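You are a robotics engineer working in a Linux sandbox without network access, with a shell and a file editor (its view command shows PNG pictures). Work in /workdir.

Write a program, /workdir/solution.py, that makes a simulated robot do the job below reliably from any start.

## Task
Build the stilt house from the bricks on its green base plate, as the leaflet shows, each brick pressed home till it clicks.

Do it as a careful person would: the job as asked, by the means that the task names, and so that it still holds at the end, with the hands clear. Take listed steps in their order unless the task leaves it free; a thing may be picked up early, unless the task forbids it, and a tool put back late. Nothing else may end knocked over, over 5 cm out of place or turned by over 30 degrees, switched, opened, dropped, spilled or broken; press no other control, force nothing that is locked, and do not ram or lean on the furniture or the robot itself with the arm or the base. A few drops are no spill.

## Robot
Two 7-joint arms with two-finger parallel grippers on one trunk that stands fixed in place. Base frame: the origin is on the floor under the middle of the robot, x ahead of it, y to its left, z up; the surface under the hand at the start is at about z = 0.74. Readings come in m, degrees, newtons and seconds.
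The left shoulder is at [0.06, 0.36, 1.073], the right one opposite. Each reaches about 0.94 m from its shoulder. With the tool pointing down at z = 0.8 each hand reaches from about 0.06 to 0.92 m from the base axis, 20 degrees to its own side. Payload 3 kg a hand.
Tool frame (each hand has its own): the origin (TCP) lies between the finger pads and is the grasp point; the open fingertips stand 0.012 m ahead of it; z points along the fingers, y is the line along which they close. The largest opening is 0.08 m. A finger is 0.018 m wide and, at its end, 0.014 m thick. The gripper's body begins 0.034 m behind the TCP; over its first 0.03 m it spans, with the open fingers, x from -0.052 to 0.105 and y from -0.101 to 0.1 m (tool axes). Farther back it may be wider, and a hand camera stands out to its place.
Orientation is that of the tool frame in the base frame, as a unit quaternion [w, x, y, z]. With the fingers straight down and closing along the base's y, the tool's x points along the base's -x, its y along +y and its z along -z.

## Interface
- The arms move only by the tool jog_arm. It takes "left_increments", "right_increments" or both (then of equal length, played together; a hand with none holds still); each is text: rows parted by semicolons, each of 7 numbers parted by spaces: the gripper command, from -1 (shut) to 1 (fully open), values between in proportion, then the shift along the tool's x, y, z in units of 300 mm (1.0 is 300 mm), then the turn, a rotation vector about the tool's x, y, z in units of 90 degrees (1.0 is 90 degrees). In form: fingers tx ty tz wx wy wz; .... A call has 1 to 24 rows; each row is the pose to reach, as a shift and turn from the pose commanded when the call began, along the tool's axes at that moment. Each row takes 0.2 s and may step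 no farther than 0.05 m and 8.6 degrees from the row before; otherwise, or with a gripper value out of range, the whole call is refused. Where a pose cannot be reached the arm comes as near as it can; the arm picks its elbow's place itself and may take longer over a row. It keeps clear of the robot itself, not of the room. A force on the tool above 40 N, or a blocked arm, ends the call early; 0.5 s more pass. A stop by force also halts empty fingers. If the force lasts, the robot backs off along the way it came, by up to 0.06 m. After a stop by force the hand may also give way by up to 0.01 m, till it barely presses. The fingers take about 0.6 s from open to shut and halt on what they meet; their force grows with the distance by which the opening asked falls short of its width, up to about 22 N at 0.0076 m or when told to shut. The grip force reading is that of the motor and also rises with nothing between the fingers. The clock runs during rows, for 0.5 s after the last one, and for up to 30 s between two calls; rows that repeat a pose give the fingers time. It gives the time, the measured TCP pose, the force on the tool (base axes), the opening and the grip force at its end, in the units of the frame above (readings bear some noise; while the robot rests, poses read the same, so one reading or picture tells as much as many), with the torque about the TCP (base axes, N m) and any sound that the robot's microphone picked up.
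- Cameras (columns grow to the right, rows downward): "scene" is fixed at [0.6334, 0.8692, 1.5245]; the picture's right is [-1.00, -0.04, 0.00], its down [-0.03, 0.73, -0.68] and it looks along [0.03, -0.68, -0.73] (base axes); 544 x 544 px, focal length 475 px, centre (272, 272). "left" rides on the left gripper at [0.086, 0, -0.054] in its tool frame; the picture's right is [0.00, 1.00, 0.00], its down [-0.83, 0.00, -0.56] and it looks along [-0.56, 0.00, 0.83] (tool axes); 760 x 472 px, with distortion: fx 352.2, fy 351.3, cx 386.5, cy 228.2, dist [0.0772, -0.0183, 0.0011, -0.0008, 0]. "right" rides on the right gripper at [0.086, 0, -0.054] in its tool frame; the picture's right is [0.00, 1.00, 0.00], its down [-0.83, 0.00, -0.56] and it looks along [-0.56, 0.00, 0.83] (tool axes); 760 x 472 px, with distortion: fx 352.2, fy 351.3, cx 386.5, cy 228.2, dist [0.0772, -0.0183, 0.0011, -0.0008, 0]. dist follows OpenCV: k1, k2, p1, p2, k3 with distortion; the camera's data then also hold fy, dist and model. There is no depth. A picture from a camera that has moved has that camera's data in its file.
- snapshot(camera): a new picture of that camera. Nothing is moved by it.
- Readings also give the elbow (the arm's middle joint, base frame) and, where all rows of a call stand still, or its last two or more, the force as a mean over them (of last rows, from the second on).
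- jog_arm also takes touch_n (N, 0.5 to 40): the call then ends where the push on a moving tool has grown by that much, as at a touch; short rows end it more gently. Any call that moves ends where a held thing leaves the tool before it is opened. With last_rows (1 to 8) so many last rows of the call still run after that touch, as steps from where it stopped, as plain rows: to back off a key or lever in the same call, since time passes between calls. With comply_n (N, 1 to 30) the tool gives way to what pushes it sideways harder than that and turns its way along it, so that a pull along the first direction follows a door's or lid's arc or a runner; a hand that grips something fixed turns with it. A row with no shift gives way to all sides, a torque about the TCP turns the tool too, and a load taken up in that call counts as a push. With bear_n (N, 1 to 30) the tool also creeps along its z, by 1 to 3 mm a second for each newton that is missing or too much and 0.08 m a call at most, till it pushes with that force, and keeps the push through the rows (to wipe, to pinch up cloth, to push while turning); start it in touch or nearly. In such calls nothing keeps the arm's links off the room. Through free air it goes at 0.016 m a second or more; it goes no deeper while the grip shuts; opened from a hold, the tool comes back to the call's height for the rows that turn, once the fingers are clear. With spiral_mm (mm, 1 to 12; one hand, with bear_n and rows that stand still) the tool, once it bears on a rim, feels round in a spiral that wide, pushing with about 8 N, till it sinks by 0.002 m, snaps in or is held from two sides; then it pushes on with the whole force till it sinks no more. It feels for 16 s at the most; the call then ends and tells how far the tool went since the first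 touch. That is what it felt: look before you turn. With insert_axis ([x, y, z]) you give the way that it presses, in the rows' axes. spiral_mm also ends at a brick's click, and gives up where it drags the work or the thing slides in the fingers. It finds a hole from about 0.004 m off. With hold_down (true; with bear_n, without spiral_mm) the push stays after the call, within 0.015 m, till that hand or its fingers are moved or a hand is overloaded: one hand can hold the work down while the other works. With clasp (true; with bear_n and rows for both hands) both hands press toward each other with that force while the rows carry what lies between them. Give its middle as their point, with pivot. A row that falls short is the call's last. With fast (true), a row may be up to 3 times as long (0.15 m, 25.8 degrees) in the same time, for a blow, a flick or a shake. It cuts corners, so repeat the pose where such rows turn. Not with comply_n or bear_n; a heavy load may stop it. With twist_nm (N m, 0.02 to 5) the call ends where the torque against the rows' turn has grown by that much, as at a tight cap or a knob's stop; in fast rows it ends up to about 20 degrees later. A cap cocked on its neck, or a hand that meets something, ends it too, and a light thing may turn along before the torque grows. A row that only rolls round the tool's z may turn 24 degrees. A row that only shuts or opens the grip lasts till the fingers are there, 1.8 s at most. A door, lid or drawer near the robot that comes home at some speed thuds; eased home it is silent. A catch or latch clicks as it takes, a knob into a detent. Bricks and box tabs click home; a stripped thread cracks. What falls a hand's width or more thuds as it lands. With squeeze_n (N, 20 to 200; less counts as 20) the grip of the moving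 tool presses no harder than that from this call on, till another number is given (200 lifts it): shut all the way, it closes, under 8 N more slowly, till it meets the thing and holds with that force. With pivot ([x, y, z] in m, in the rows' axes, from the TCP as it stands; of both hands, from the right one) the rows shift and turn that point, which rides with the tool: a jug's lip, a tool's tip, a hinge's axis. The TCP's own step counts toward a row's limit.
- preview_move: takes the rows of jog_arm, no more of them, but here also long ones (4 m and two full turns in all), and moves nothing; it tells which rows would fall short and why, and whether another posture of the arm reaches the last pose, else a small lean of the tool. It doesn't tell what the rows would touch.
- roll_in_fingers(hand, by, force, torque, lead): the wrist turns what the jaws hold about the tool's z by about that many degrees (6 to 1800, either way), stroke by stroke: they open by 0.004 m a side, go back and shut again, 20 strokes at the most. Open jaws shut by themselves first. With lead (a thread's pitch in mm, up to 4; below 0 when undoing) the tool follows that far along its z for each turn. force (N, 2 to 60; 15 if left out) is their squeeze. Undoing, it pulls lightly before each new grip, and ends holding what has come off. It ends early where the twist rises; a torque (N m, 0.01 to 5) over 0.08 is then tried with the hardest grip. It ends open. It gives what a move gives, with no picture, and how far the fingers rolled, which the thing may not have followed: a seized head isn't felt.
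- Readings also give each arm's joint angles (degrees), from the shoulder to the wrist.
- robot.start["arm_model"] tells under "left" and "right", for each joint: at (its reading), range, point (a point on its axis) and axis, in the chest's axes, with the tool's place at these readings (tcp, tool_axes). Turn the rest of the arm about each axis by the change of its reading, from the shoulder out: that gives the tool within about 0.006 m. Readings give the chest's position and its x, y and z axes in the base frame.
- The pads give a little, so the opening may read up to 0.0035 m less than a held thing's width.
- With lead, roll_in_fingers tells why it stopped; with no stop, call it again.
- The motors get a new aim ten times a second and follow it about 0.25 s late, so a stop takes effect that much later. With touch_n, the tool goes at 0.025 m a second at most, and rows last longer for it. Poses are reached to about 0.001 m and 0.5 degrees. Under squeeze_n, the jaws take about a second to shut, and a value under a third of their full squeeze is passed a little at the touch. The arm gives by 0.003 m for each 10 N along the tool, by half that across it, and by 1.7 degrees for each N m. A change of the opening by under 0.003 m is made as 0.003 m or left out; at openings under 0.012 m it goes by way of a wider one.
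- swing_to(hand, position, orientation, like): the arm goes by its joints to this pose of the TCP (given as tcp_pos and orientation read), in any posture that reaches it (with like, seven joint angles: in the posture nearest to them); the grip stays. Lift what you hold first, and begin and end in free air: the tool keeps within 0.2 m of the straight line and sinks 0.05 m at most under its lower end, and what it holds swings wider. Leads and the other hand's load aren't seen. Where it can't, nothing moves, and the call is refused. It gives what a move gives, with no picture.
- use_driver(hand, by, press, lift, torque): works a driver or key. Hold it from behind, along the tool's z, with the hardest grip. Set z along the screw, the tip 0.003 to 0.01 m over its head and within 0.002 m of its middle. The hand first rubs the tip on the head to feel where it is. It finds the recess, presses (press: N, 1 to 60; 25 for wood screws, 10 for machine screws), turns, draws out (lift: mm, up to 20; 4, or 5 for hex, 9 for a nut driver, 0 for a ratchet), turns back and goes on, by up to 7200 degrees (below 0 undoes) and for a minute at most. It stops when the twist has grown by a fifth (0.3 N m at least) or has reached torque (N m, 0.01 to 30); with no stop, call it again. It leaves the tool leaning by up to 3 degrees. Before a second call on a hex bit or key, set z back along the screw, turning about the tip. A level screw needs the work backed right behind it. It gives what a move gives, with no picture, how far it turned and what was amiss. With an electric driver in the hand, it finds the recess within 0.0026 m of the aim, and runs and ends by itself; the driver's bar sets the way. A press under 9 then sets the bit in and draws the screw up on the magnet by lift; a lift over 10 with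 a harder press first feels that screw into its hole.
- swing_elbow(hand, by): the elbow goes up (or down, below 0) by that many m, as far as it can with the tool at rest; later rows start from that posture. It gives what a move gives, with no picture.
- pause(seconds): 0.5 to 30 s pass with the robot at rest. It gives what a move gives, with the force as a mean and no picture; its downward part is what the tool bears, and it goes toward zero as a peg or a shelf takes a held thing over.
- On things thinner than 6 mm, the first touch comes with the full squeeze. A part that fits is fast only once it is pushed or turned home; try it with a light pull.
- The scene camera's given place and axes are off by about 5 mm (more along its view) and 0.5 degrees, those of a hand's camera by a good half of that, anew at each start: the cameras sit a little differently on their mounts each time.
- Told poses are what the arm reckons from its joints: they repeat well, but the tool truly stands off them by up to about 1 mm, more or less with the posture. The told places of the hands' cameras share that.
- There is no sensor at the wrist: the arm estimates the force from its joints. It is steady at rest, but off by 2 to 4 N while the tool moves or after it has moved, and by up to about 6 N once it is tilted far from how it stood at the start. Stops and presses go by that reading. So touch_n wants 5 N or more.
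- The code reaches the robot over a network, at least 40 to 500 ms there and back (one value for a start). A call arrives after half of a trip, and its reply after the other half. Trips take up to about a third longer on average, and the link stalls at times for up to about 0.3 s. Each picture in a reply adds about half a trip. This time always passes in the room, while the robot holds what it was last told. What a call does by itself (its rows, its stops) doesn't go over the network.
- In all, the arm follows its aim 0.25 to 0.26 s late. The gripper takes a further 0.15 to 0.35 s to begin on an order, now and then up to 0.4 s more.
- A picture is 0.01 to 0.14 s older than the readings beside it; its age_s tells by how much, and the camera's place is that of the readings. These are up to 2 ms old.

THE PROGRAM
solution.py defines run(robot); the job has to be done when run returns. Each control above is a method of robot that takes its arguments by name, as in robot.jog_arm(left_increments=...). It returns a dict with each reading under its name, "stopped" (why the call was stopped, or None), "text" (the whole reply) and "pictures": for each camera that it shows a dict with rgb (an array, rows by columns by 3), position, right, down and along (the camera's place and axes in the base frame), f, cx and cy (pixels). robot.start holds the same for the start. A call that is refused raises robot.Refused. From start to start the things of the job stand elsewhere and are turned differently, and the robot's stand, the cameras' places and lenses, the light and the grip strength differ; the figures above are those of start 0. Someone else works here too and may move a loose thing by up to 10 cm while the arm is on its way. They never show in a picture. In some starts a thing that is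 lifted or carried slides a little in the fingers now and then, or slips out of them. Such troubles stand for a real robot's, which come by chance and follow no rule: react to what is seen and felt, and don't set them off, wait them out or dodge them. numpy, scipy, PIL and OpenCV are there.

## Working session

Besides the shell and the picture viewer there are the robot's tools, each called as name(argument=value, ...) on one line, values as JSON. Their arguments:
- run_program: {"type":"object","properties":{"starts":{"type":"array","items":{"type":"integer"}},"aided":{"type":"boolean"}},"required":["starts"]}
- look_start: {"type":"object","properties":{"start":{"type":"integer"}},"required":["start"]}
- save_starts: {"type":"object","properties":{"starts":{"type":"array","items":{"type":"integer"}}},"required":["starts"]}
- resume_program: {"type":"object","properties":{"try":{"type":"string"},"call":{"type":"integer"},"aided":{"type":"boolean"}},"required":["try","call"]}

Start 0 reads:
time_s: 0.0
left_tcp_pos: [0.5877, 0.3241, 1.0088]
left_orientation: [0.0, 0.0, 1.0, 0.0]
left_force: [0.0, 0.0, 0.0]
left_wrist_torque: [0.0, 0.0, 0.0]
left_opening: 0.08
left_finger_force: 0.0
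left_joint angles: [4.2, 0.9, -0.4, 127.2, 0.1, 51.9, 3.8]
left_elbow: [0.147, 0.3539, 1.3879]
right_tcp_pos: [0.5241, -0.1152, 0.9948]
right_orientation: [-0.002, -0.001, 1.0, -0.001]
right_force: [0.0, 0.0, 0.0]
right_wrist_torque: [0.0, 0.0, 0.0]
right_opening: 0.08
right_finger_force: 0.0
right_joint angles: [23.2, 1.5, 4.6, 128.6, -0.2, 50.1, 27.9]
right_elbow: [0.1407, -0.318, 1.387]
chest position: [-0.0, -0.0001, 1.0731]
chest axes: [[1.0, -0.0002, 0.0], [0.0002, 1.0, 0.0], [0.0, 0.0, 1.0]]
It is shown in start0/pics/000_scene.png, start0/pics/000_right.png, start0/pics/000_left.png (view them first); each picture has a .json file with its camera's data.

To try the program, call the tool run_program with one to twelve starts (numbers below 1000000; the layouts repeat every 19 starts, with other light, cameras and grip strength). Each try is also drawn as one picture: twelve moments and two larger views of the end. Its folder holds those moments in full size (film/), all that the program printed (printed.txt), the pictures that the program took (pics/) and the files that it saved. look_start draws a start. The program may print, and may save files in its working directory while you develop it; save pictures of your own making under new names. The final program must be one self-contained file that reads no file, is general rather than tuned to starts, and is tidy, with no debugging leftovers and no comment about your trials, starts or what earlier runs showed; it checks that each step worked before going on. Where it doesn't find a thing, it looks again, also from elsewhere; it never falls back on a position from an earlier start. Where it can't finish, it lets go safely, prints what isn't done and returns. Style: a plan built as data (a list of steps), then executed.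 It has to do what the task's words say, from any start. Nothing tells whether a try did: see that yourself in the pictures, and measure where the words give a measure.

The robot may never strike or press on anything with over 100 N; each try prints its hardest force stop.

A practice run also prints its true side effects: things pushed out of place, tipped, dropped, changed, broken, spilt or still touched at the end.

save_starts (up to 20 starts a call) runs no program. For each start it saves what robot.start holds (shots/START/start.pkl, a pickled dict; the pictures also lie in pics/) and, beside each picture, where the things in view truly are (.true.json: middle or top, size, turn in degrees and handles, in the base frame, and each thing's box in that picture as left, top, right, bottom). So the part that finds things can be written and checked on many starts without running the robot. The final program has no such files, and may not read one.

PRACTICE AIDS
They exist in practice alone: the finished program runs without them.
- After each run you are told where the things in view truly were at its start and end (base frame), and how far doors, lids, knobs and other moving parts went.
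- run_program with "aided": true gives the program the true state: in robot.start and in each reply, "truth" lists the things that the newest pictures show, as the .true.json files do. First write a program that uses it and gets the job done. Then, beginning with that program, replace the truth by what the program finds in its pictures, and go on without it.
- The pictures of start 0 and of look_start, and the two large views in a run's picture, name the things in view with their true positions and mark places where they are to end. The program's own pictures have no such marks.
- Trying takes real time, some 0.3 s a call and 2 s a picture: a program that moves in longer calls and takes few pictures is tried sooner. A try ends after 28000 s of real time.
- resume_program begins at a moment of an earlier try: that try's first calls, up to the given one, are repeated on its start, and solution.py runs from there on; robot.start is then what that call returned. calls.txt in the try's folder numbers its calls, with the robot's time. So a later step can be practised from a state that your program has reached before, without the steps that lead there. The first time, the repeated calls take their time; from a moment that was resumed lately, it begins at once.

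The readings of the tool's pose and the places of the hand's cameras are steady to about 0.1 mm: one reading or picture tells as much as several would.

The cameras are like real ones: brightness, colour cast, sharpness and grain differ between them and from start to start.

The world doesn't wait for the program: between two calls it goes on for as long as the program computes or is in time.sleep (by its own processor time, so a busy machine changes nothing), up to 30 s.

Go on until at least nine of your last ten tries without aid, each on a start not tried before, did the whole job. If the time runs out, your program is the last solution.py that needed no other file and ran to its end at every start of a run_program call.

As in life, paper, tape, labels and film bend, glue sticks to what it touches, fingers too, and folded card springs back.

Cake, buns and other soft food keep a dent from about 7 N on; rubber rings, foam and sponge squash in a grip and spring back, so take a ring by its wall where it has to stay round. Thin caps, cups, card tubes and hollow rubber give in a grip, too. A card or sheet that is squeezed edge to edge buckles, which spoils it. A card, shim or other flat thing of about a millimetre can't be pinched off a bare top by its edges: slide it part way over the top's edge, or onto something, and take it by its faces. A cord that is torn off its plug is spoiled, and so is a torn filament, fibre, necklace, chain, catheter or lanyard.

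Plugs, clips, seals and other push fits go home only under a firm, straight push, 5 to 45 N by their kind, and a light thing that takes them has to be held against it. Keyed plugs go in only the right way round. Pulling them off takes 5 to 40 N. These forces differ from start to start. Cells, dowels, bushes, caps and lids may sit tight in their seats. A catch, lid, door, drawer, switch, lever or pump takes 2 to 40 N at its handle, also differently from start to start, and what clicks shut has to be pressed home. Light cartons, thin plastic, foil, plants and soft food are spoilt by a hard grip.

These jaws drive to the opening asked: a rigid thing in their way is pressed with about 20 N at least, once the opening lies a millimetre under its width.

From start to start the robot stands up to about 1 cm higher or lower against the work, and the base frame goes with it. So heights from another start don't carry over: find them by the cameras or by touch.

```bash
cd /workdir && ls -laR . | head -50 && cat start0/pics/*.json; nproc; python3 -c "import cv2, scipy, numpy; print(cv2.__version__, scipy.__version__, numpy.__version__)"
```

```text
.:
total 16
drwxr-xr-x  4 agent agent 4096 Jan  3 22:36 .
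drwxr-xr-x 22 root  root  4096 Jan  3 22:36 ..
drwxr-xr-x  2 agent agent 4096 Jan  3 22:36 pics
drwxr-xr-x  3 agent agent 4096 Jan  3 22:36 start0

./pics:
total 8
drwxr-xr-x 2 agent agent 4096 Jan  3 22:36 .
drwxr-xr-x 4 agent agent 4096 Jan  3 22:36 ..

./start0:
total 12
drwxr-xr-x 3 agent agent 4096 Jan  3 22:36 .
drwxr-xr-x 4 agent agent 4096 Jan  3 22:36 ..
drwxr-xr-x 2 agent agent 4096 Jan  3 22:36 pics

./start0/pics:
total 1484
drwxr-xr-x 2 agent agent   4096 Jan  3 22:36 .
drwxr-xr-x 3 agent agent   4096 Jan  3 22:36 ..
-rw-r--r-- 1 agent agent    274 Jan  1  1970 000_left.json
-rw-r--r-- 1 agent agent 538853 Jan  1  1970 000_left.png
-rw-r--r-- 1 agent agent    271 Jan  1  1970 000_right.json
-rw-r--r-- 1 agent agent 472567 Jan  1  1970 000_right.png
-rw-r--r-- 1 agent agent    198 Jan  1  1970 000_scene.json
-rw-r--r-- 1 agent agent 482660 Jan  1  1970 000_scene.png
{"position": [0.5014, 0.324, 1.0634], "right": [-0.0002, 1.0, -0.0021], "down": [0.8263, 0.0013, 0.5633], "along": [0.5633, -0.0017, -0.8263], "f": 352.2, "cx": 386.5, "cy": 228.2, "fy": 351.3, "dist": [0.0772, -0.0183, 0.0011, -0.0008, 0], "model": "radial", "age_s": 0.03}{"position": [0.4368, -0.116, 1.0488], "right": [-0.0016, 1.0, -0.0041], "down": [0.8285, 0.0037, 0.56], "along": [0.56, -0.0025, -0.8285], "f": 352.2, "cx": 386.5, "cy": 228.2, "fy": 351.3, "dist": [0.0772, -0.0183, 0.0011, -0.0008, 0], "model": "radial", "age_s": 0.03}{"position": [0.6334, 0.8692, 1.5245], "right": [-0.9993, -0.0377, 0.0], "down": [-0.0276, 0.7321, -0.6806], "along": [0.0257, -0.6801, -0.7326], "f": 475.4, "cx": 272.0, "cy": 272.0, "age_s": 0.05}2
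4.12.0 1.16.1 2.3.5
```

View /workdir/start0/pics/000_scene.png

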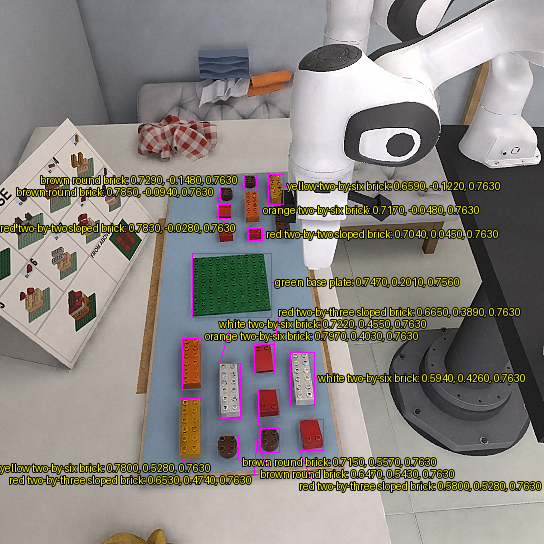

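View /workdir/start0/pics/000_right.png

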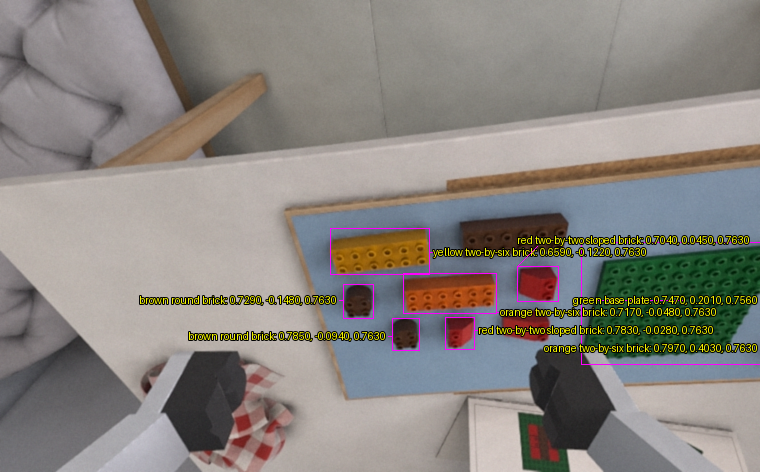

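View /workdir/start0/pics/000_left.png

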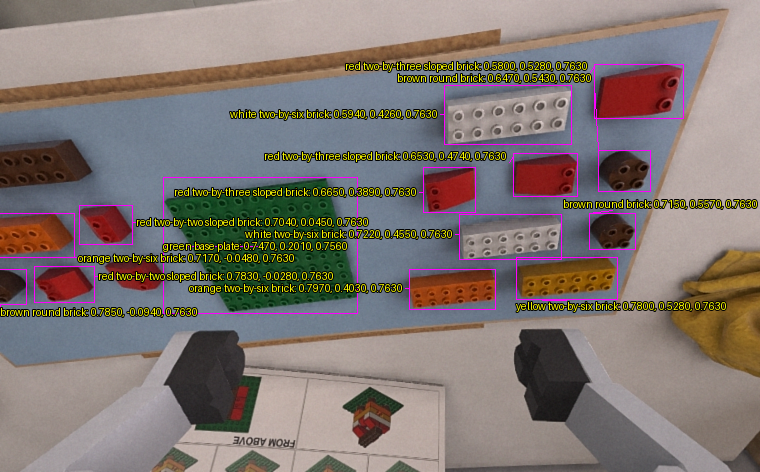

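save_starts(starts=[0,1,2,3,4,5,6,7,8,9,10,11,12,13,14,15,16,17,18,19])

```text
shots/0: start.pkl, pics/000_scene.true.json, pics/000_right.true.json, pics/000_left.true.json
shots/1: start.pkl, pics/000_scene.true.json, pics/000_right.true.json, pics/000_left.true.json
shots/2: start.pkl, pics/000_scene.true.json, pics/000_right.true.json, pics/000_left.true.json
shots/3: start.pkl, pics/000_scene.true.json, pics/000_right.true.json, pics/000_left.true.json
shots/4: start.pkl, pics/000_scene.true.json, pics/000_right.true.json, pics/000_left.true.json
shots/5: start.pkl, pics/000_scene.true.json, pics/000_right.true.json, pics/000_left.true.json
shots/6: start.pkl, pics/000_scene.true.json, pics/000_right.true.json, pics/000_left.true.json
shots/7: start.pkl, pics/000_scene.true.json, pics/000_right.true.json, pics/000_left.true.json
shots/8: start.pkl, pics/000_scene.true.json, pics/000_right.true.json, pics/000_left.true.json
shots/9: start.pkl, pics/000_scene.true.json, pics/000_right.true.json, pics/000_left.true.json
shots/10: start.pkl, pics/000_scene.true.json, pics/000_right.true.json, pics/000_left.true.json
shots/11: start.pkl, pics/000_scene.true.json, pics/000_right.true.json, pics/000_left.true.json
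shots/12: start.pkl, pics/000_scene.true.json, pics/000_right.true.json, pics/000_left.true.json
shots/13: start.pkl, pics/000_scene.true.json, pics/000_right.true.json, pics/000_left.true.json
shots/14: start.pkl, pics/000_scene.true.json, pics/000_right.true.json, pics/000_left.true.json
shots/15: start.pkl, pics/000_scene.true.json, pics/000_right.true.json, pics/000_left.true.json
shots/16: start.pkl, pics/000_scene.true.json, pics/000_right.true.json, pics/000_left.true.json
shots/17: start.pkl, pics/000_scene.true.json, pics/000_right.true.json, pics/000_left.true.json
shots/18: start.pkl, pics/000_scene.true.json, pics/000_right.true.json, pics/000_left.true.json
shots/19: start.pkl, pics/000_scene.true.json, pics/000_right.true.json, pics/000_left.true.json
```

```bash
cd /workdir; ls -R shots | head -40; cat shots/0/pics/*scene*.true.json
```

```text
shots:
0
1
10
11
12
13
14
15
16
17
18
19
2
3
4
5
6
7
8
9

shots/0:
pics
start.pkl

shots/0/pics:
000_left.json
000_left.png
000_left.true.json
000_right.json
000_right.png
000_right.true.json
000_scene.json
000_scene.png
000_scene.true.json

shots/1:
pics
start.pkl
{"time_s": 0.0, "things": [{"name": "green base plate", "centre": [0.747, 0.201, 0.756], "size": [0.16, 0.16, 0.011], "yaw": -82.0, "tilt": 0, "foot_top_z": [0.751, 0.761], "box": [192, 253, 271, 317]}, {"name": "brown round brick", "centre": [0.729, -0.148, 0.763], "size": [0.032, 0.032, 0.023], "yaw": 95.0, "tilt": 0, "foot_top_z": [0.751, 0.774], "box": [244, 175, 256, 189]}, {"name": "brown round brick", "centre": [0.715, 0.557, 0.763], "size": [0.032, 0.032, 0.023], "yaw": -85.0, "tilt": 0, "foot_top_z": [0.751, 0.774], "box": [217, 435, 238, 459]}, {"name": "brown round brick", "centre": [0.647, 0.543, 0.763], "size": [0.032, 0.032, 0.023], "yaw":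 -84.0, "tilt": 0, "foot_top_z": [0.751, 0.774], "box": [260, 428, 279, 452]}, {"name": "brown round brick", "centre": [0.785, -0.094, 0.763], "size": [0.032, 0.032, 0.023], "yaw": -81.0, "tilt": 0, "foot_top_z": [0.751, 0.774], "box": [220, 187, 233, 201]}, {"name": "orange two-by-six brick", "centre": [0.797, 0.403, 0.763], "size": [0.096, 0.032, 0.023], "yaw": 99.0, "tilt": 0, "foot_top_z": [0.751, 0.774], "box": [182, 338, 201, 389]}, {"name": "orange two-by-six brick", "centre": [0.717, -0.048, 0.763], "size": [0.096, 0.032, 0.023], "yaw": -84.0, "tilt": 0, "foot_top_z": [0.751, 0.774], "box": [245, 191, 259, 223]}, {"name": "yellow two-by-six brick", "centre": [0.78, 0.528, 0.763], "size": [0.096, 0.032, 0.023], "yaw": -82.0, "tilt": 0, "foot_top_z": [0.751, 0.774], "box": [179, 398, 201, 459]}, {"name": "yellow two-by-six brick", "centre": [0.659, -0.122, 0.763], "size": [0.096, 0.032, 0.023], "yaw": 98.0, "tilt": 0, "foot_top_z": [0.751, 0.774], "box": [268, 174, 283, 204]}, {"name": "red two-by-two sloped brick", "centre": [0.783, -0.028, 0.763], "size": [0.032, 0.032, 0.023], "yaw": 93.0, "tilt": 0, "foot_top_z": [0.751, 0.774], "box": [218, 204, 231, 218]}, {"name": "red two-by-two sloped brick", "centre": [0.704, 0.045, 0.763], "size": [0.032, 0.032, 0.023], "yaw": -84.0, "tilt": 0, "foot_top_z": [0.751, 0.774], "box": [248, 228, 262, 240]}, {"name": "white two-by-six brick", "centre": [0.722, 0.455, 0.763], "size": [0.096, 0.032, 0.023], "yaw": -82.0, "tilt": 0, "foot_top_z": [0.751, 0.774], "box": [219, 363, 240, 418]}, {"name": "white two-by-six brick", "centre": [0.594, 0.426, 0.763], "size": [0.096, 0.032, 0.023], "yaw": -84.0, "tilt": 0, "foot_top_z": [0.751, 0.774], "box": [290, 352, 314, 405]}, {"name": "red two-by-three sloped brick", "centre": [0.653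, 0.474, 0.763], "size": [0.048, 0.032, 0.023], "yaw": -82.0, "tilt": 0, "foot_top_z": [0.751, 0.774], "box": [258, 389, 279, 417]}, {"name": "red two-by-three sloped brick", "centre": [0.665, 0.389, 0.763], "size": [0.048, 0.032, 0.023], "yaw": 100.0, "tilt": 0, "foot_top_z": [0.751, 0.774], "box": [254, 344, 274, 373]}, {"name": "red two-by-three sloped brick", "centre": [0.58, 0.528, 0.763], "size": [0.048, 0.032, 0.023], "yaw": -80.0, "tilt": 0, "foot_top_z": [0.751, 0.774], "box": [299, 419, 323, 450]}]}
```

```bash
cd /workdir && mkdir -p tmp && python3 -c "
import pickle, json, numpy as np, cv2
s=pickle.load(open('shots/0/start.pkl','rb'))
for k,v in s.items():
    if k!='pictures': print(k, v)
for k,v in s['pictures'].items(): print(k,{a:(b if a!='rgb' else b.shape) for a,b in v.items()})
ims=[]
for i in range(20):
    s=pickle.load(open(f'shots/{i}/start.pkl','rb'))
    im=s['pictures']['scene']['rgb'][...,::-1].copy()
    cv2.putText(im,str(i),(5,25),0,1,(0,255,255),2)
    ims.append(im)
for k in range(4):
    g=ims[k*6:k*6+6]
    while len(g)<6: g.append(g[0]*0)
    cv2.imwrite(f'tmp/scenes{k}.png',np.vstack([np.hstack(g[:3]),np.hstack(g[3:])]))
"

```

```text
stopped None
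text time_s: 0.0
left_tcp_pos: [0.5877, 0.3241, 1.0088]
left_orientation: [0.0, 0.0, 1.0, 0.0]
left_force: [0.0, 0.0, 0.0]
left_wrist_torque: [0.0, 0.0, 0.0]
left_opening: 0.08
left_finger_force: 0.0
left_joint angles: [4.2, 0.9, -0.4, 127.2, 0.1, 51.9, 3.8]
left_elbow: [0.147, 0.3539, 1.3879]
right_tcp_pos: [0.5241, -0.1152, 0.9948]
right_orientation: [-0.002, -0.001, 1.0, -0.001]
right_force: [0.0, 0.0, 0.0]
right_wrist_torque: [0.0, 0.0, 0.0]
right_opening: 0.08
right_finger_force: 0.0
right_joint angles: [23.2, 1.5, 4.6, 128.6, -0.2, 50.1, 27.9]
right_elbow: [0.1407, -0.318, 1.387]
chest position: [-0.0, -0.0001, 1.0731]
chest axes: [[1.0, -0.0002, 0.0], [0.0002, 1.0, 0.0], [0.0, 0.0, 1.0]]
time_s 0.0
left_tcp_pos [0.5877, 0.3241, 1.0088]
left_orientation [0.0, 0.0, 1.0, 0.0]
left_force [0.0, 0.0, 0.0]
left_wrist_torque [0.0, 0.0, 0.0]
left_opening 0.08
left_finger_force 0.0
left_joint angles [4.2, 0.9, -0.4, 127.2, 0.1, 51.9, 3.8]
left_elbow [0.147, 0.3539, 1.3879]
right_tcp_pos [0.5241, -0.1152, 0.9948]
right_orientation [-0.002, -0.001, 1.0, -0.001]
right_force [0.0, 0.0, 0.0]
right_wrist_torque [0.0, 0.0, 0.0]
right_opening 0.08
right_finger_force 0.0
right_joint angles [23.2, 1.5, 4.6, 128.6, -0.2, 50.1, 27.9]
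right_elbow [0.1407, -0.318, 1.387]
chest position [-0.0, -0.0001, 1.0731]
chest axes [[1.0, -0.0002, 0.0], [0.0002, 1.0, 0.0], [0.0, 0.0, 1.0]]
arm_model {'left': {'at': [4.24, 0.92, -0.38, 127.17, 0.06, 51.87, 3.8], 'range': [[-164.0, 164.0], [-99.0, 99.0], [-164.0, 164.0], [6.0, 174.0], [-164.0, 164.0], [-33.0, 179.0], [-209.0, 119.0]], 'point': [[0.06, 0.36, 0.0], [0.06, 0.36, 0.0], [0.0651, 0.3596, 0.316], [0.1474, 0.3541, 0.3146], [0.4997, 0.3303, 0.1427], [0.4997, 0.3303, 0.1427], [0.5875, 0.3244, 0.0357]], 'axis': [[0.0, 0.0, -1.0], [0.0739, 0.9973, 0.0], [-0.016, 0.0012, -0.9999], [0.0674, 0.9977, 0.0001], [-0.7852, 0.0529, 0.6169], [0.0667, 0.9978, -0.0007], [-0.0006, 0.0007, 1.0]], 'slides': [False, False, False, False, False, False, False], 'tcp': [0.5876, 0.3243, -0.0643], 'tool_axes': [[-1.0, 0.0005, -0.0006], [0.0005, 1.0, -0.0007], [0.0006, -0.0007, -1.0]]}, 'right': {'at': [23.21, 1.52, 4.64, 128.64, -0.21, 50.08, 27.9], 'range': [[-164.0, 164.0], [-99.0, 99.0], [-164.0, 164.0], [6.0, 174.0], [-164.0, 164.0], [-33.0, 179.0], [-209.0, 119.0]], 'point': [[0.06, -0.36, 0.0], [0.06, -0.36, 0.0], [0.0677, -0.3567, 0.3159], [0.1406, -0.3182, 0.3137], [0.447, -0.1559, 0.1291], [0.447, -0.1559, 0.1291], [0.5243, -0.1149, 0.0217]], 'axis': [[0.0, 0.0, 1.0], [-0.3941, 0.919, 0.0], [0.0244, 0.0105, 0.9996], [-0.4671, 0.8842, 0.0021], [0.6751, 0.3582, -0.6449], [-0.4692, 0.8831, -0.0007], [-0.0034, -0.0026, -1.0]], 'slides': [False, False, False, False, False, False, False], 'tcp': [0.524, -0.1151, -0.0783], 'tool_axes': [[-1.0, -0.0014, 0.0034], [-0.0014, 1.0, -0.0026], [-0.0034, -0.0026, -1.0]]}}
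scene {'position': array([0.6334, 0.8692, 1.5245]), 'right': array([-0.9993, -0.0377,  0.    ]), 'down': array([-0.0276,  0.7321, -0.6806]), 'along': array([ 0.0257, -0.6801, -0.7326]), 'f': 475.4, 'cx': 272.0, 'cy': 272.0, 'age_s': 0.05, 'rgb': (544, 544, 3)}
right {'position': array([ 0.4368, -0.116 ,  1.0488]), 'right': array([-0.0016,  1.    , -0.0041]), 'down': array([0.8285, 0.0037, 0.56  ]), 'along': array([ 0.56  , -0.0025, -0.8285]), 'f': 352.2, 'cx': 386.5, 'cy': 228.2, 'fy': 351.3, 'dist': array([ 0.0772, -0.0183,  0.0011, -0.0008,  0.    ]), 'model': 'radial', 'age_s': 0.03, 'rgb': (472, 760, 3)}
left {'position': array([0.5014, 0.324 , 1.0634]), 'right': array([-2.0e-04,  1.0e+00, -2.1e-03]), 'down': array([0.8263, 0.0013, 0.5633]), 'along': array([ 0.5633, -0.0017, -0.8263]), 'f': 352.2, 'cx': 386.5, 'cy': 228.2, 'fy': 351.3, 'dist': array([ 0.0772, -0.0183,  0.0011, -0.0008,  0.    ]), 'model': 'radial', 'age_s': 0.03, 'rgb': (472, 760, 3)}
```

View /workdir/tmp/scenes0.png

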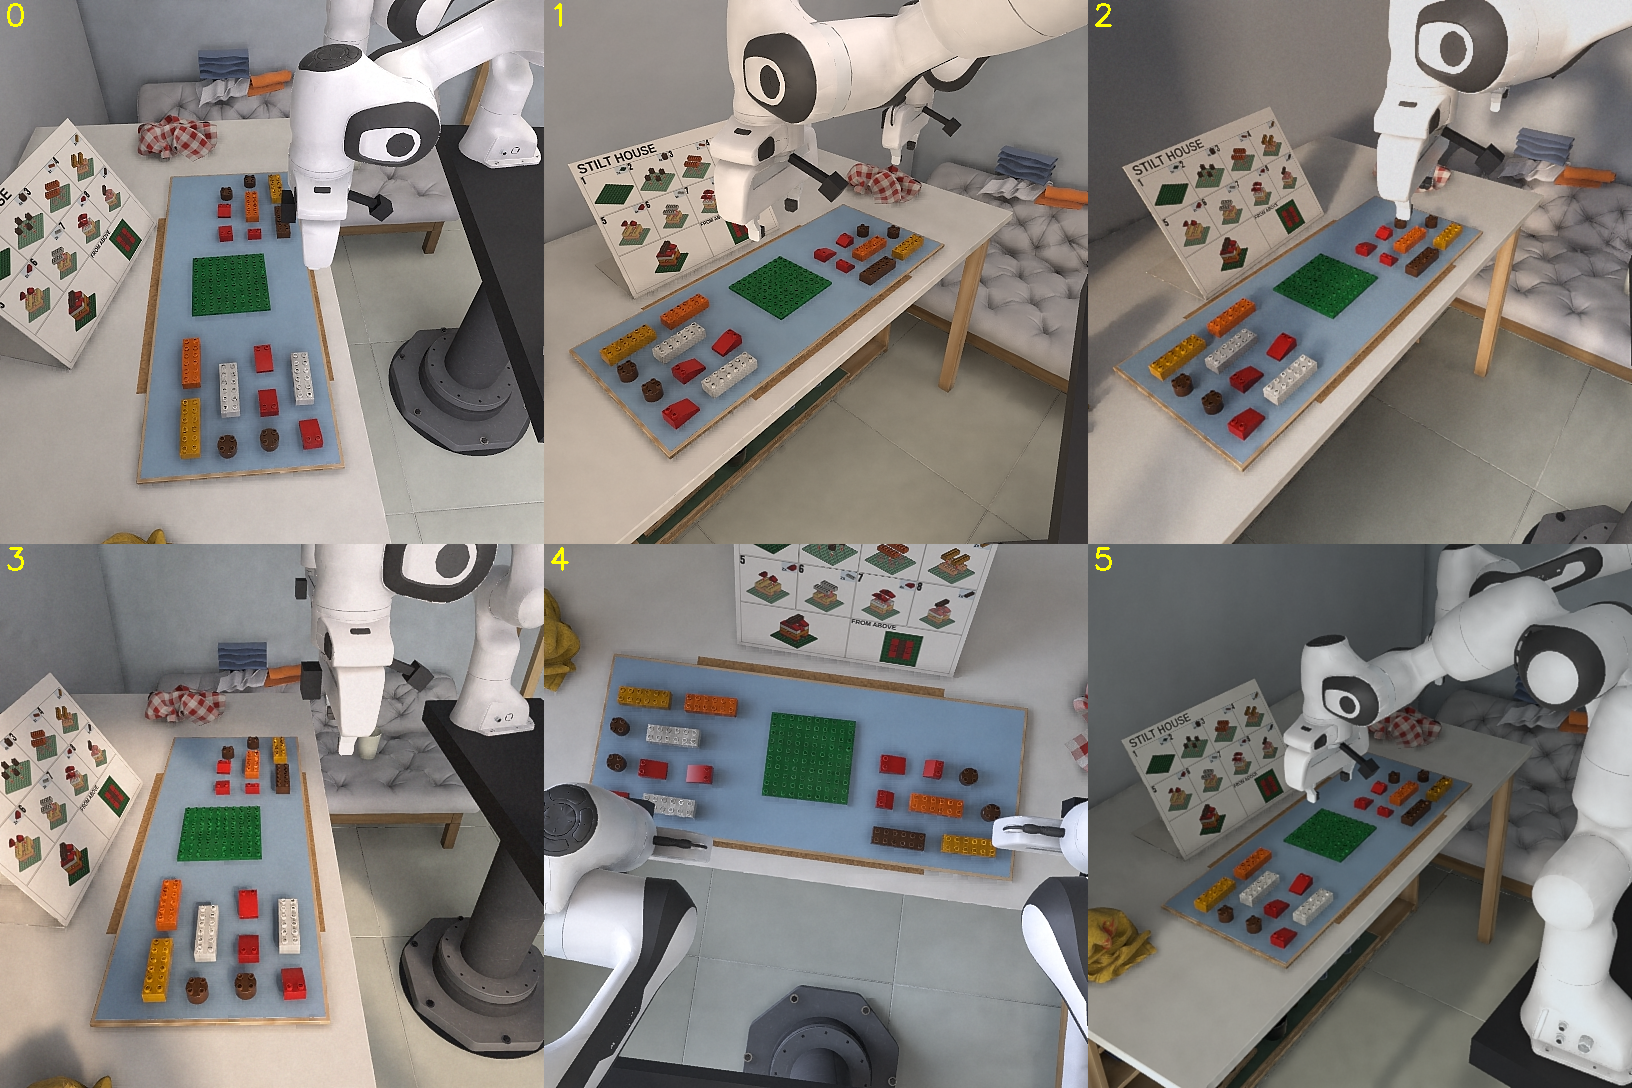

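View /workdir/tmp/scenes1.png

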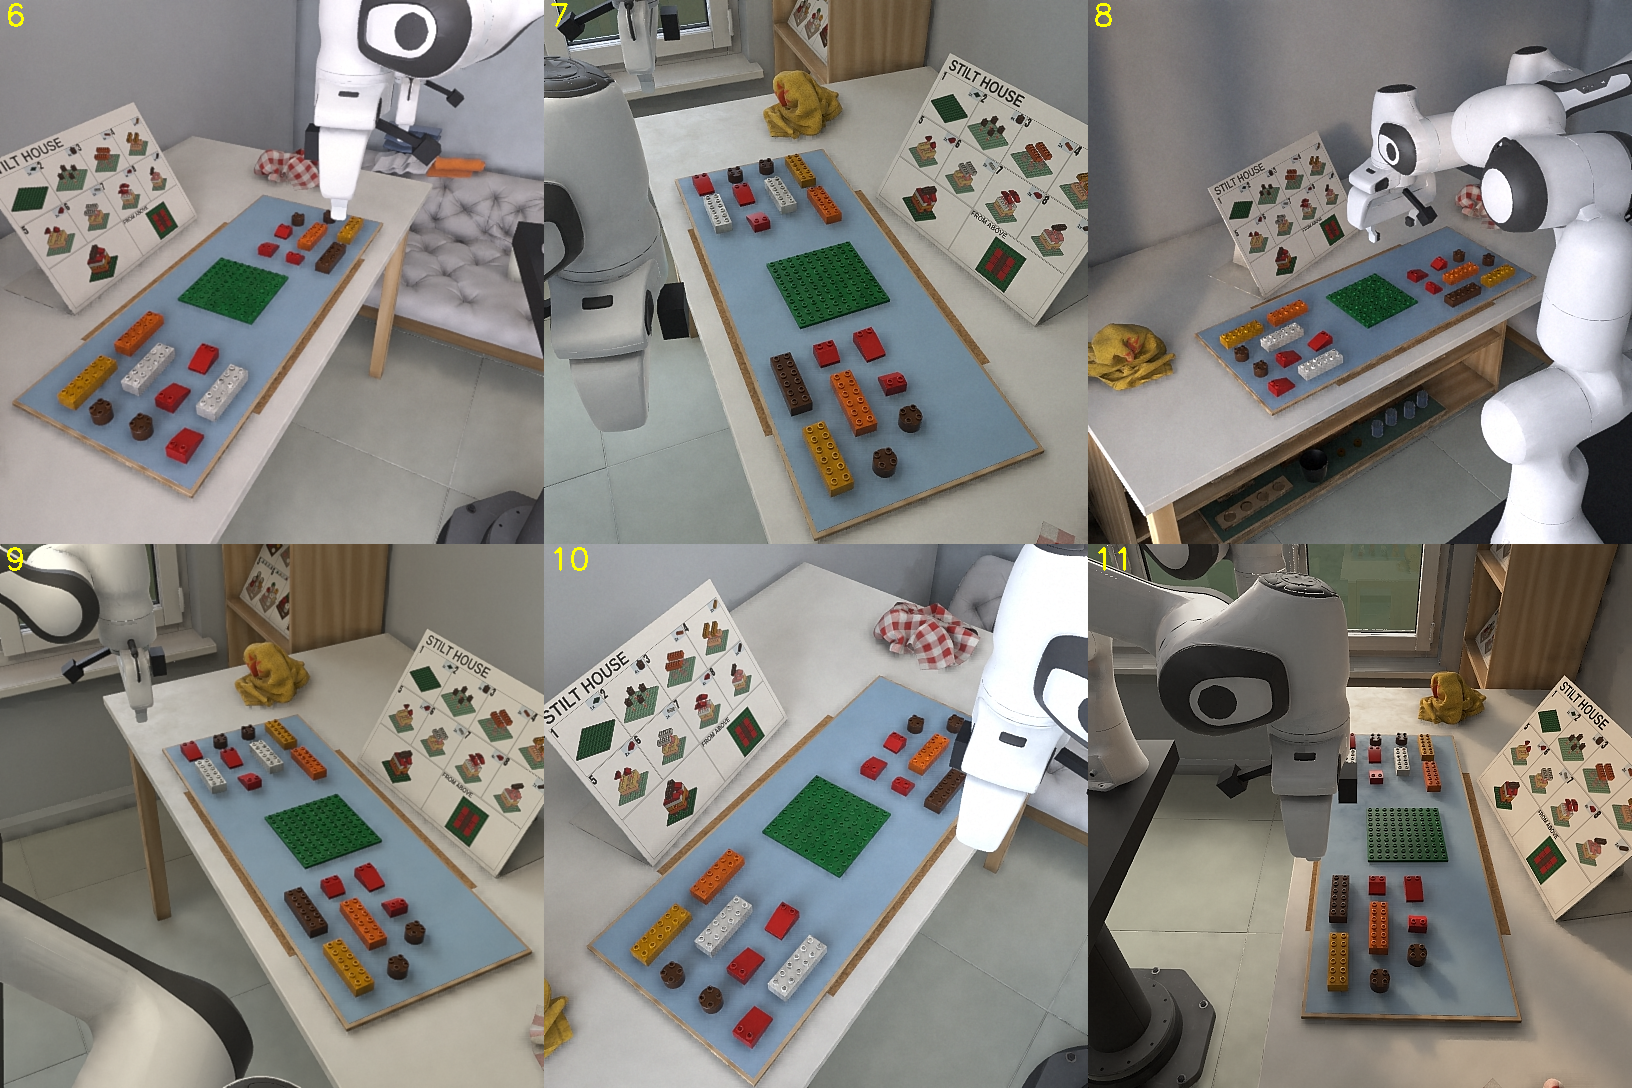

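View /workdir/tmp/scenes2.png

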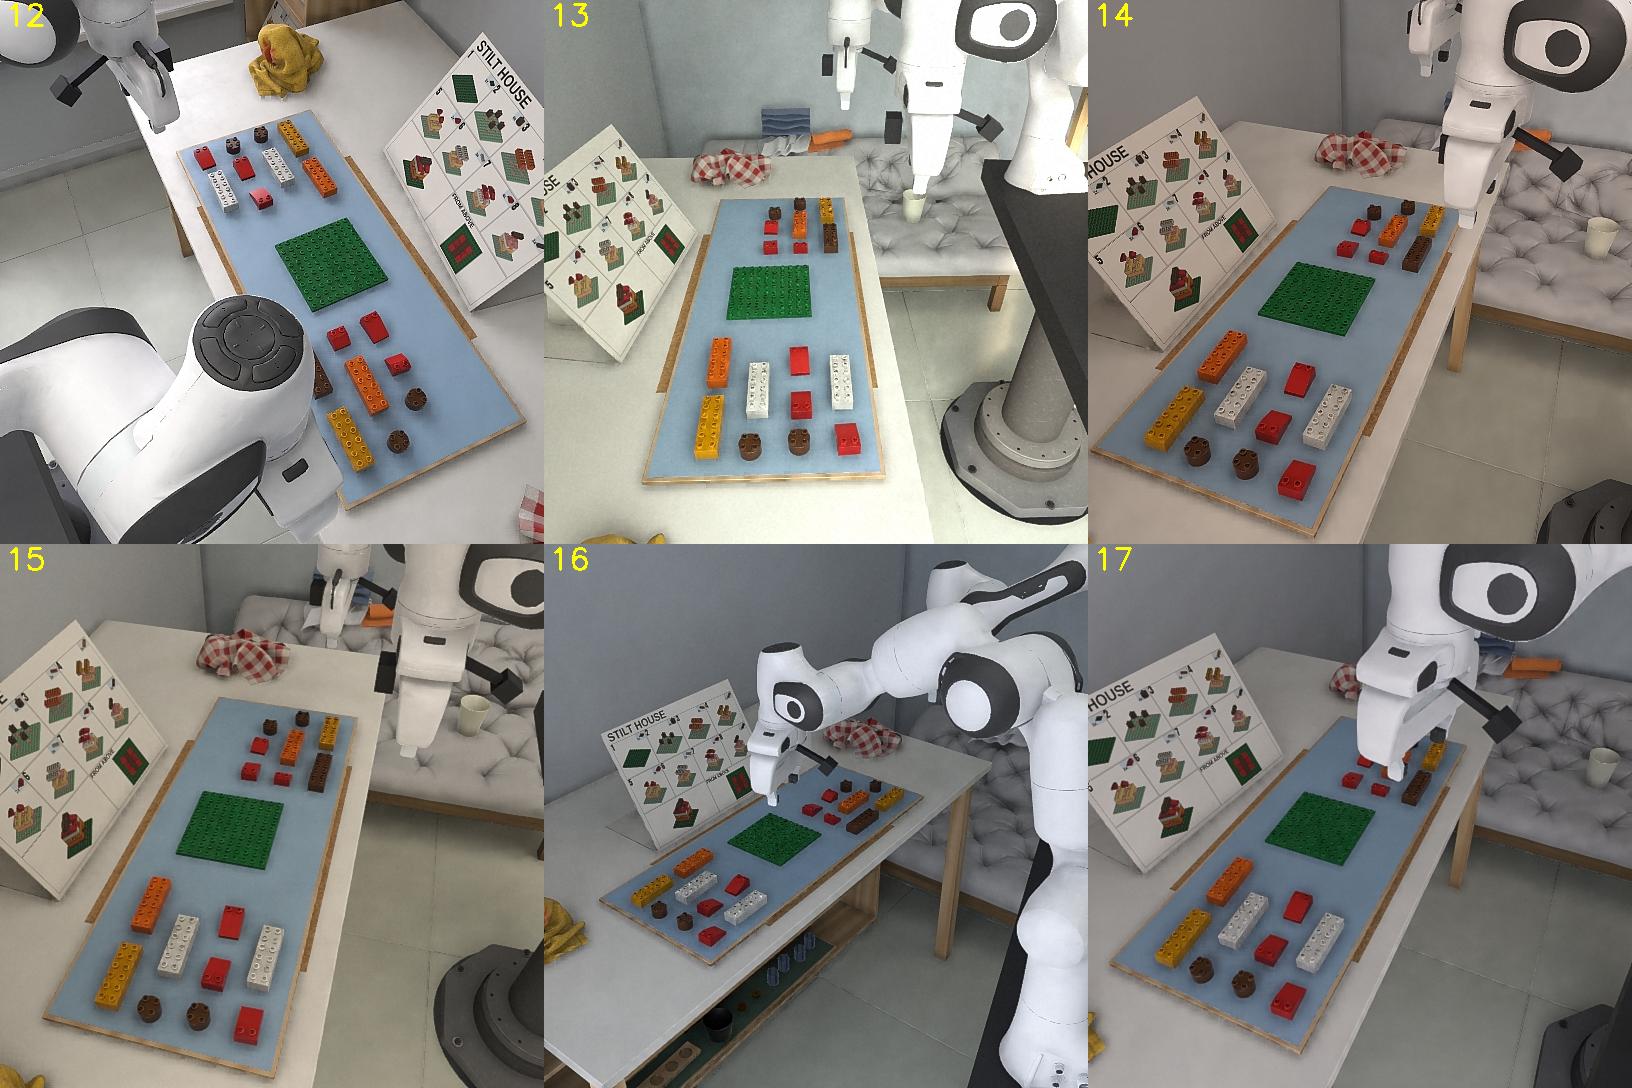

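```bash
cd /workdir && python3 -c "
import pickle, json, numpy as np
for i in range(20):
    s=pickle.load(open(f'shots/{i}/start.pkl','rb'))
    T={}
    for c in ['scene','left','right']:
        for t in json.load(open(f'shots/{i}/pics/000_{c}.true.json'))['things']:
            T[(t['name'],tuple(t['centre']))]=t
    p=[t for t in T.values() if 'plate' in t['name']][0]
    print(i,len(T),p['centre'],p['yaw'],p['foot_top_z'],'L',s['left_tcp_pos'],'R',s['right_tcp_pos'],'cam',s['pictures']['scene']['position'],s['pictures']['scene']['f'],s['pictures']['left']['f'],s['pictures']['left']['rgb'].shape, s['chest position'])
    if i in (1,2,4):
        a=np.radians(p['yaw']);R=np.array([[np.cos(a),np.sin(a)],[-np.sin(a),np.cos(a)]])
        for t in sorted(T.values(),key=lambda t:t['name']):
            print('   ',t['name'],t['centre'],t['size'],t['yaw'],np.round(R@(np.array(t['centre'])-p['centre'])[:2],3),{k:v for k,v in t.items() if k not in ('name','centre','size','yaw','tilt','foot_top_z','box')})
"

```

```text
0 16 [0.747, 0.201, 0.756] -82.0 [0.751, 0.761] L [0.5877, 0.3241, 1.0088] R [0.5241, -0.1152, 0.9948] cam [0.6334 0.8692 1.5245] 475.4 352.2 (472, 760, 3) [-0.0, -0.0001, 1.0731]
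1 16 [0.757, -0.073, 0.763] -102.0 [0.758, 0.768] L [0.6336, 0.1158, 1.0535] R [0.5973, -0.3425, 1.0045] cam [0.301  0.6162 1.3792] 471.0 352.2 (472, 760, 3) [0.0001, 0.0, 1.0729]
    brown round brick [0.618, -0.393, 0.769] [0.032, 0.032, 0.023] 74.0 [ 0.342 -0.069] {}
    brown round brick [0.853, 0.272, 0.769] [0.032, 0.032, 0.023] -106.0 [-0.357  0.022] {}
    brown round brick [0.784, 0.283, 0.769] [0.032, 0.032, 0.023] -104.0 [-0.354 -0.048] {}
    brown round brick [0.689, -0.362, 0.769] [0.032, 0.032, 0.023] -102.0 [ 0.297 -0.006] {}
    green base plate [0.757, -0.073, 0.763] [0.16, 0.16, 0.011] -102.0 [0. 0.] {}
    orange two-by-six brick [0.875, 0.099, 0.769] [0.096, 0.032, 0.023] 78.0 [-0.193  0.08 ] {}
    orange two-by-six brick [0.642, -0.295, 0.769] [0.096, 0.032, 0.023] -105.0 [ 0.241 -0.066] {}
    red two-by-three sloped brick [0.765, 0.216, 0.769] [0.048, 0.032, 0.023] -102.0 [-0.284 -0.052] {}
    red two-by-three sloped brick [0.747, 0.132, 0.769] [0.048, 0.032, 0.023] 79.0 [-0.198 -0.052] {}
    red two-by-three sloped brick [0.716, 0.292, 0.769] [0.048, 0.032, 0.023] -100.0 [-0.348 -0.116] {}
    red two-by-two sloped brick [0.71, -0.299, 0.769] [0.032, 0.032, 0.023] 72.0 [0.231 0.001] {}
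    red two-by-two sloped brick [0.663, -0.204, 0.769] [0.032, 0.032, 0.023] -104.0 [ 0.148 -0.065] {}
    white two-by-six brick [0.823, 0.174, 0.769] [0.096, 0.032, 0.023] -102.0 [-0.255  0.013] {}
    white two-by-six brick [0.694, 0.192, 0.769] [0.096, 0.032, 0.023] -104.0 [-0.246 -0.117] {}
    yellow two-by-six brick [0.903, 0.222, 0.769] [0.096, 0.032, 0.023] -102.0 [-0.319  0.081] {}
    yellow two-by-six brick [0.562, -0.344, 0.769] [0.096, 0.032, 0.023] 78.0 [ 0.306 -0.134] {}
2 16 [0.778, -0.035, 0.757] -102.0 [0.751, 0.762] L [0.556, 0.0959, 1.0717] R [0.5255, -0.3789, 1.0756] cam [0.3839 0.6828 1.3834] 483.4 352.2 (472, 760, 3) [-0.0, -0.0001, 1.073]
    brown round brick [0.642, -0.357, 0.763] [0.032, 0.032, 0.023] 75.0 [ 0.343 -0.066] {}
    brown round brick [0.869, 0.311, 0.763] [0.032, 0.032, 0.023] -105.0 [-0.357  0.017] {}
    brown round brick [0.801, 0.321, 0.763] [0.032, 0.032, 0.023] -103.0 [-0.353 -0.052] {}
    brown round brick [0.713, -0.325, 0.763] [0.032, 0.032, 0.023] -101.0 [ 0.297 -0.003] {}
    green base plate [0.778, -0.035, 0.757] [0.16, 0.16, 0.011] -102.0 [0. 0.] {}
    orange two-by-six brick [0.894, 0.138, 0.763] [0.096, 0.032, 0.023] 79.0 [-0.193  0.077] {}
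    orange two-by-six brick [0.665, -0.259, 0.763] [0.096, 0.032, 0.023] -104.0 [ 0.243 -0.064] {}
    red two-by-three sloped brick [0.782, 0.254, 0.763] [0.048, 0.032, 0.023] -101.0 [-0.284 -0.056] {}
    red two-by-three sloped brick [0.765, 0.17, 0.763] [0.048, 0.032, 0.023] 80.0 [-0.198 -0.055] {}
    red two-by-three sloped brick [0.732, 0.329, 0.763] [0.048, 0.032, 0.023] -100.0 [-0.346 -0.121] {}
    red two-by-two sloped brick [0.734, -0.262, 0.763] [0.032, 0.032, 0.023] 73.0 [0.231 0.004] {}
    red two-by-two sloped brick [0.685, -0.167, 0.763] [0.032, 0.032, 0.023] -103.0 [ 0.148 -0.064] {}
    white two-by-six brick [0.841, 0.212, 0.763] [0.096, 0.032, 0.023] -101.0 [-0.255  0.01 ] {}
    white two-by-six brick [0.711, 0.229, 0.763] [0.096, 0.032, 0.023] -104.0 [-0.244 -0.12 ] {}
    yellow two-by-six brick [0.92, 0.261, 0.763] [0.096, 0.032, 0.023] -102.0 [-0.319  0.077] {}
    yellow two-by-six brick [0.586, -0.309, 0.763] [0.096, 0.032, 0.023] 78.0 [ 0.308 -0.131] {}
3 16 [0.769, 0.104, 0.751] -91.0 [0.745, 0.756] L [0.5898, 0.2871, 1.0767] R [0.5423, -0.2592, 1.0541] cam [0.7118 0.8594 1.3783] 485.8 352.2 (472, 760, 3) [0.0002, 0.0001, 1.073]
4 16 [0.76, 0.122, 0.763] -89.0 [0.758, 0.768] L [0.5548, 0.3266, 1.0] R [0.6188, -0.2348, 1.0393] cam [0.5243 0.0831 1.8024] 574.6 352.2 (472, 760, 3) [-0.0001, -0.0002, 1.0728]
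    brown round brick [0.697, -0.221, 0.769] [0.032, 0.032, 0.023] 87.0 [ 0.342 -0.069] {}
    brown round brick [0.773, 0.48, 0.769] [0.032, 0.032, 0.023] -92.0 [-0.358  0.019] {}
    brown round brick [0.705, 0.475, 0.769] [0.032, 0.032, 0.023] -91.0 [-0.354 -0.049] {}
    brown round brick [0.759, -0.175, 0.769] [0.032, 0.032, 0.023] -89.0 [ 0.297 -0.006] {}
    green base plate [0.76, 0.122, 0.763] [0.16, 0.16, 0.011] -89.0 [0. 0.] {}
    orange two-by-six brick [0.835, 0.317, 0.769] [0.096, 0.032, 0.023] 91.0 [-0.194  0.078] {}
    orange two-by-six brick [0.698, -0.12, 0.769] [0.096, 0.032, 0.023] -92.0 [ 0.241 -0.066] {}
    red two-by-three sloped brick [0.701, 0.406, 0.769] [0.048, 0.032, 0.023] -89.0 [-0.285 -0.054] {}
    red two-by-three sloped brick [0.703, 0.32, 0.769] [0.048, 0.032, 0.023] 92.0 [-0.199 -0.054] {}
    red two-by-three sloped brick [0.636, 0.468, 0.769] [0.048, 0.032, 0.023] -87.0 [-0.348 -0.118] {}
    red two-by-two sloped brick [0.766, -0.109, 0.769] [0.032, 0.032, 0.023] 86.0 [0.231 0.002] {}
    red two-by-two sloped brick [0.698, -0.027, 0.769] [0.032, 0.032, 0.023] -91.0 [ 0.148 -0.065] {}
    white two-by-six brick [0.768, 0.378, 0.769] [0.096, 0.032, 0.023] -89.0 [-0.256  0.012] {}
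    white two-by-six brick [0.637, 0.366, 0.769] [0.096, 0.032, 0.023] -91.0 [-0.246 -0.119] {}
    yellow two-by-six brick [0.834, 0.443, 0.769] [0.096, 0.032, 0.023] -89.0 [-0.32  0.08] {}
    yellow two-by-six brick [0.632, -0.187, 0.769] [0.096, 0.032, 0.023] 91.0 [ 0.307 -0.133] {}
5 16 [0.735, 0.185, 0.755] -83.0 [0.75, 0.76] L [0.5757, 0.3638, 1.0317] R [0.6142, -0.1133, 1.0919] cam [-0.2224  1.2761  1.7527] 747.3 352.2 (472, 760, 3) [-0.0001, -0.0, 1.073]
6 16 [0.752, -0.048, 0.755] -103.0 [0.75, 0.761] L [0.5441, 0.1116, 1.0595] R [0.472, -0.3753, 0.99] cam [0.4973 0.7213 1.3499] 514.4 352.2 (472, 760, 3) [0.0, -0.0001, 1.0729]
7 16 [0.721, 0.285, 0.747] -76.0 [0.741, 0.752] L [0.4774, 0.4313, 1.0748] R [0.4783, -0.0802, 1.0256] cam [ 0.5817 -0.4671  1.4793] 624.8 352.2 (472, 760, 3) [0.0001, -0.0, 1.073]
8 16 [0.766, 0.123, 0.759] -89.0 [0.754, 0.764] L [0.5828, 0.2241, 1.078] R [0.6428, -0.2101, 1.0485] cam [-0.368   1.0765  1.8127] 747.3 352.2 (472, 760, 3) [0.0, 0.0001, 1.073]
9 16 [0.751, 0.248, 0.761] -79.0 [0.756, 0.766] L [0.4535, 0.3458, 1.0273] R [0.4208, -0.5747, 0.9993] cam [ 0.3744 -0.7676  1.6392] 747.3 352.2 (472, 760, 3) [0.0002, 0.0002, 1.073]
10 16 [0.772, -0.038, 0.755] -99.0 [0.749, 0.76] L [0.516, 0.0984, 1.0845] R [0.5566, -0.419, 1.0088] cam [0.4989 0.5549 1.5704] 604.4 352.2 (472, 760, 3) [0.0001, -0.0003, 1.0729]
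11 16 [0.758, 0.091, 0.766] -90.0 [0.76, 0.771] L [0.4907, 0.2619, 1.0795] R [0.6011, -0.1993, 1.0547] cam [ 0.6469 -0.6594  1.4632] 488.6 352.2 (472, 760, 3) [0.0001, -0.0001, 1.0731]
12 16 [0.77, -0.014, 0.766] -98.0 [0.761, 0.771] L [0.5523, 0.1955, 1.0995] R [0.4351, -0.2939, 1.046] cam [ 0.3748 -0.4179  1.6303] 541.5 352.2 (472, 760, 3) [-0.0, -0.0001, 1.0731]
13 16 [0.715, 0.211, 0.751] -82.0 [0.746, 0.756] L [0.4653, 0.2777, 1.0493] R [0.5847, -0.1221, 1.0352] cam [0.547  0.9596 1.3599] 489.3 352.2 (472, 760, 3) [0.0, 0.0002, 1.073]
14 16 [0.732, 0.181, 0.746] -85.0 [0.741, 0.752] L [0.4622, 0.2311, 1.0295] R [0.6534, -0.1493, 1.0758] cam [0.3271 0.8637 1.3843] 563.7 352.2 (472, 760, 3) [0.0001, -0.0, 1.073]
15 16 [0.757, 0.137, 0.756] -89.0 [0.751, 0.761] L [0.4909, 0.1993, 1.0829] R [0.6398, -0.1946, 0.9895] cam [0.5284 0.7913 1.4992] 556.5 352.2 (472, 760, 3) [0.0, -0.0001, 1.073]
16 16 [0.744, -0.049, 0.754] -103.0 [0.748, 0.759] L [0.6297, 0.1365, 1.015] R [0.4491, -0.3344, 1.0706] cam [0.0885 1.2849 1.731 ] 747.3 352.2 (472, 760, 3) [-0.0, -0.0, 1.0732]
17 16 [0.737, 0.277, 0.762] -77.0 [0.756, 0.767] L [0.4853, 0.382, 1.0921] R [0.642, -0.1527, 1.0435] cam [0.2371 0.8462 1.4402] 526.0 352.2 (472, 760, 3) [-0.0001, -0.0001, 1.0729]
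18 16 [0.763, 0.189, 0.757] -82.0 [0.752, 0.763] L [0.3259, 0.6846, 0.9893] R [0.6378, -0.1492, 1.0681] cam [0.3037 0.845  1.6516] 665.7 352.2 (472, 760, 3) [0.0, -0.0, 1.0729]
19 16 [0.747, 0.201, 0.754] -82.0 [0.748, 0.759] L [0.4365, 0.2977, 1.0885] R [0.56, -0.1344, 1.0267] cam [0.3075 0.8494 1.4053] 541.0 352.2 (472, 760, 3) [0.0001, 0.0, 1.0732]
```

```bash
cd /workdir && cat > tmp/tri.py <<'E'
import pickle, json, numpy as np
def ray(i,u,v):
    s=pickle.load(open(f'shots/{i}/start.pkl','rb'));c=s['pictures']['scene']
    p=[t for t in json.load(open(f'shots/{i}/pics/000_scene.true.json'))['things'] if 'plate' in t['name']][0]
    a=np.radians(p['yaw']+90);R=np.array([[np.cos(a),np.sin(a),0],[-np.sin(a),np.cos(a),0],[0,0,1]])
    o=np.array(p['centre']);o[2]=p['foot_top_z'][0]
    d=c['along']+c['right']*(u-c['cx'])/c['f']+c['down']*(v-c['cy'])/c['f']
    return R@(c['position']-o),R@d/np.linalg.norm(d)
def tri(obs):
    A=np.zeros((3,3));b=np.zeros(3)
    for o in obs:
        p,d=ray(*o);M=np.eye(3)-np.outer(d,d);A+=M;b+=M@p
    return np.linalg.solve(A,b).round(3)
print('TL',tri([(1,568-544,148),(2,1122-1088,166),(7,949-544,54),(12,483,31)]))
print('TR',tri([(2,1271-1088,107),(10,710-544,579-544),(13,613-544,125)]))
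print('BL',tri([(1,633-544,298),(2,1205-1088,297),(10,654-544,866-544),(13,615-544,361)]))
print('BR',tri([(7,1036-544,324),(12,470,308),(10,786-544,719-544)]))
E
python3 tmp/tri.py
```

```text
TL [0.353 0.185 0.263]
TR [ 0.259 -0.11   0.308]
BL [0.201 0.21  0.006]
BR [ 0.245 -0.203 -0.03 ]
```

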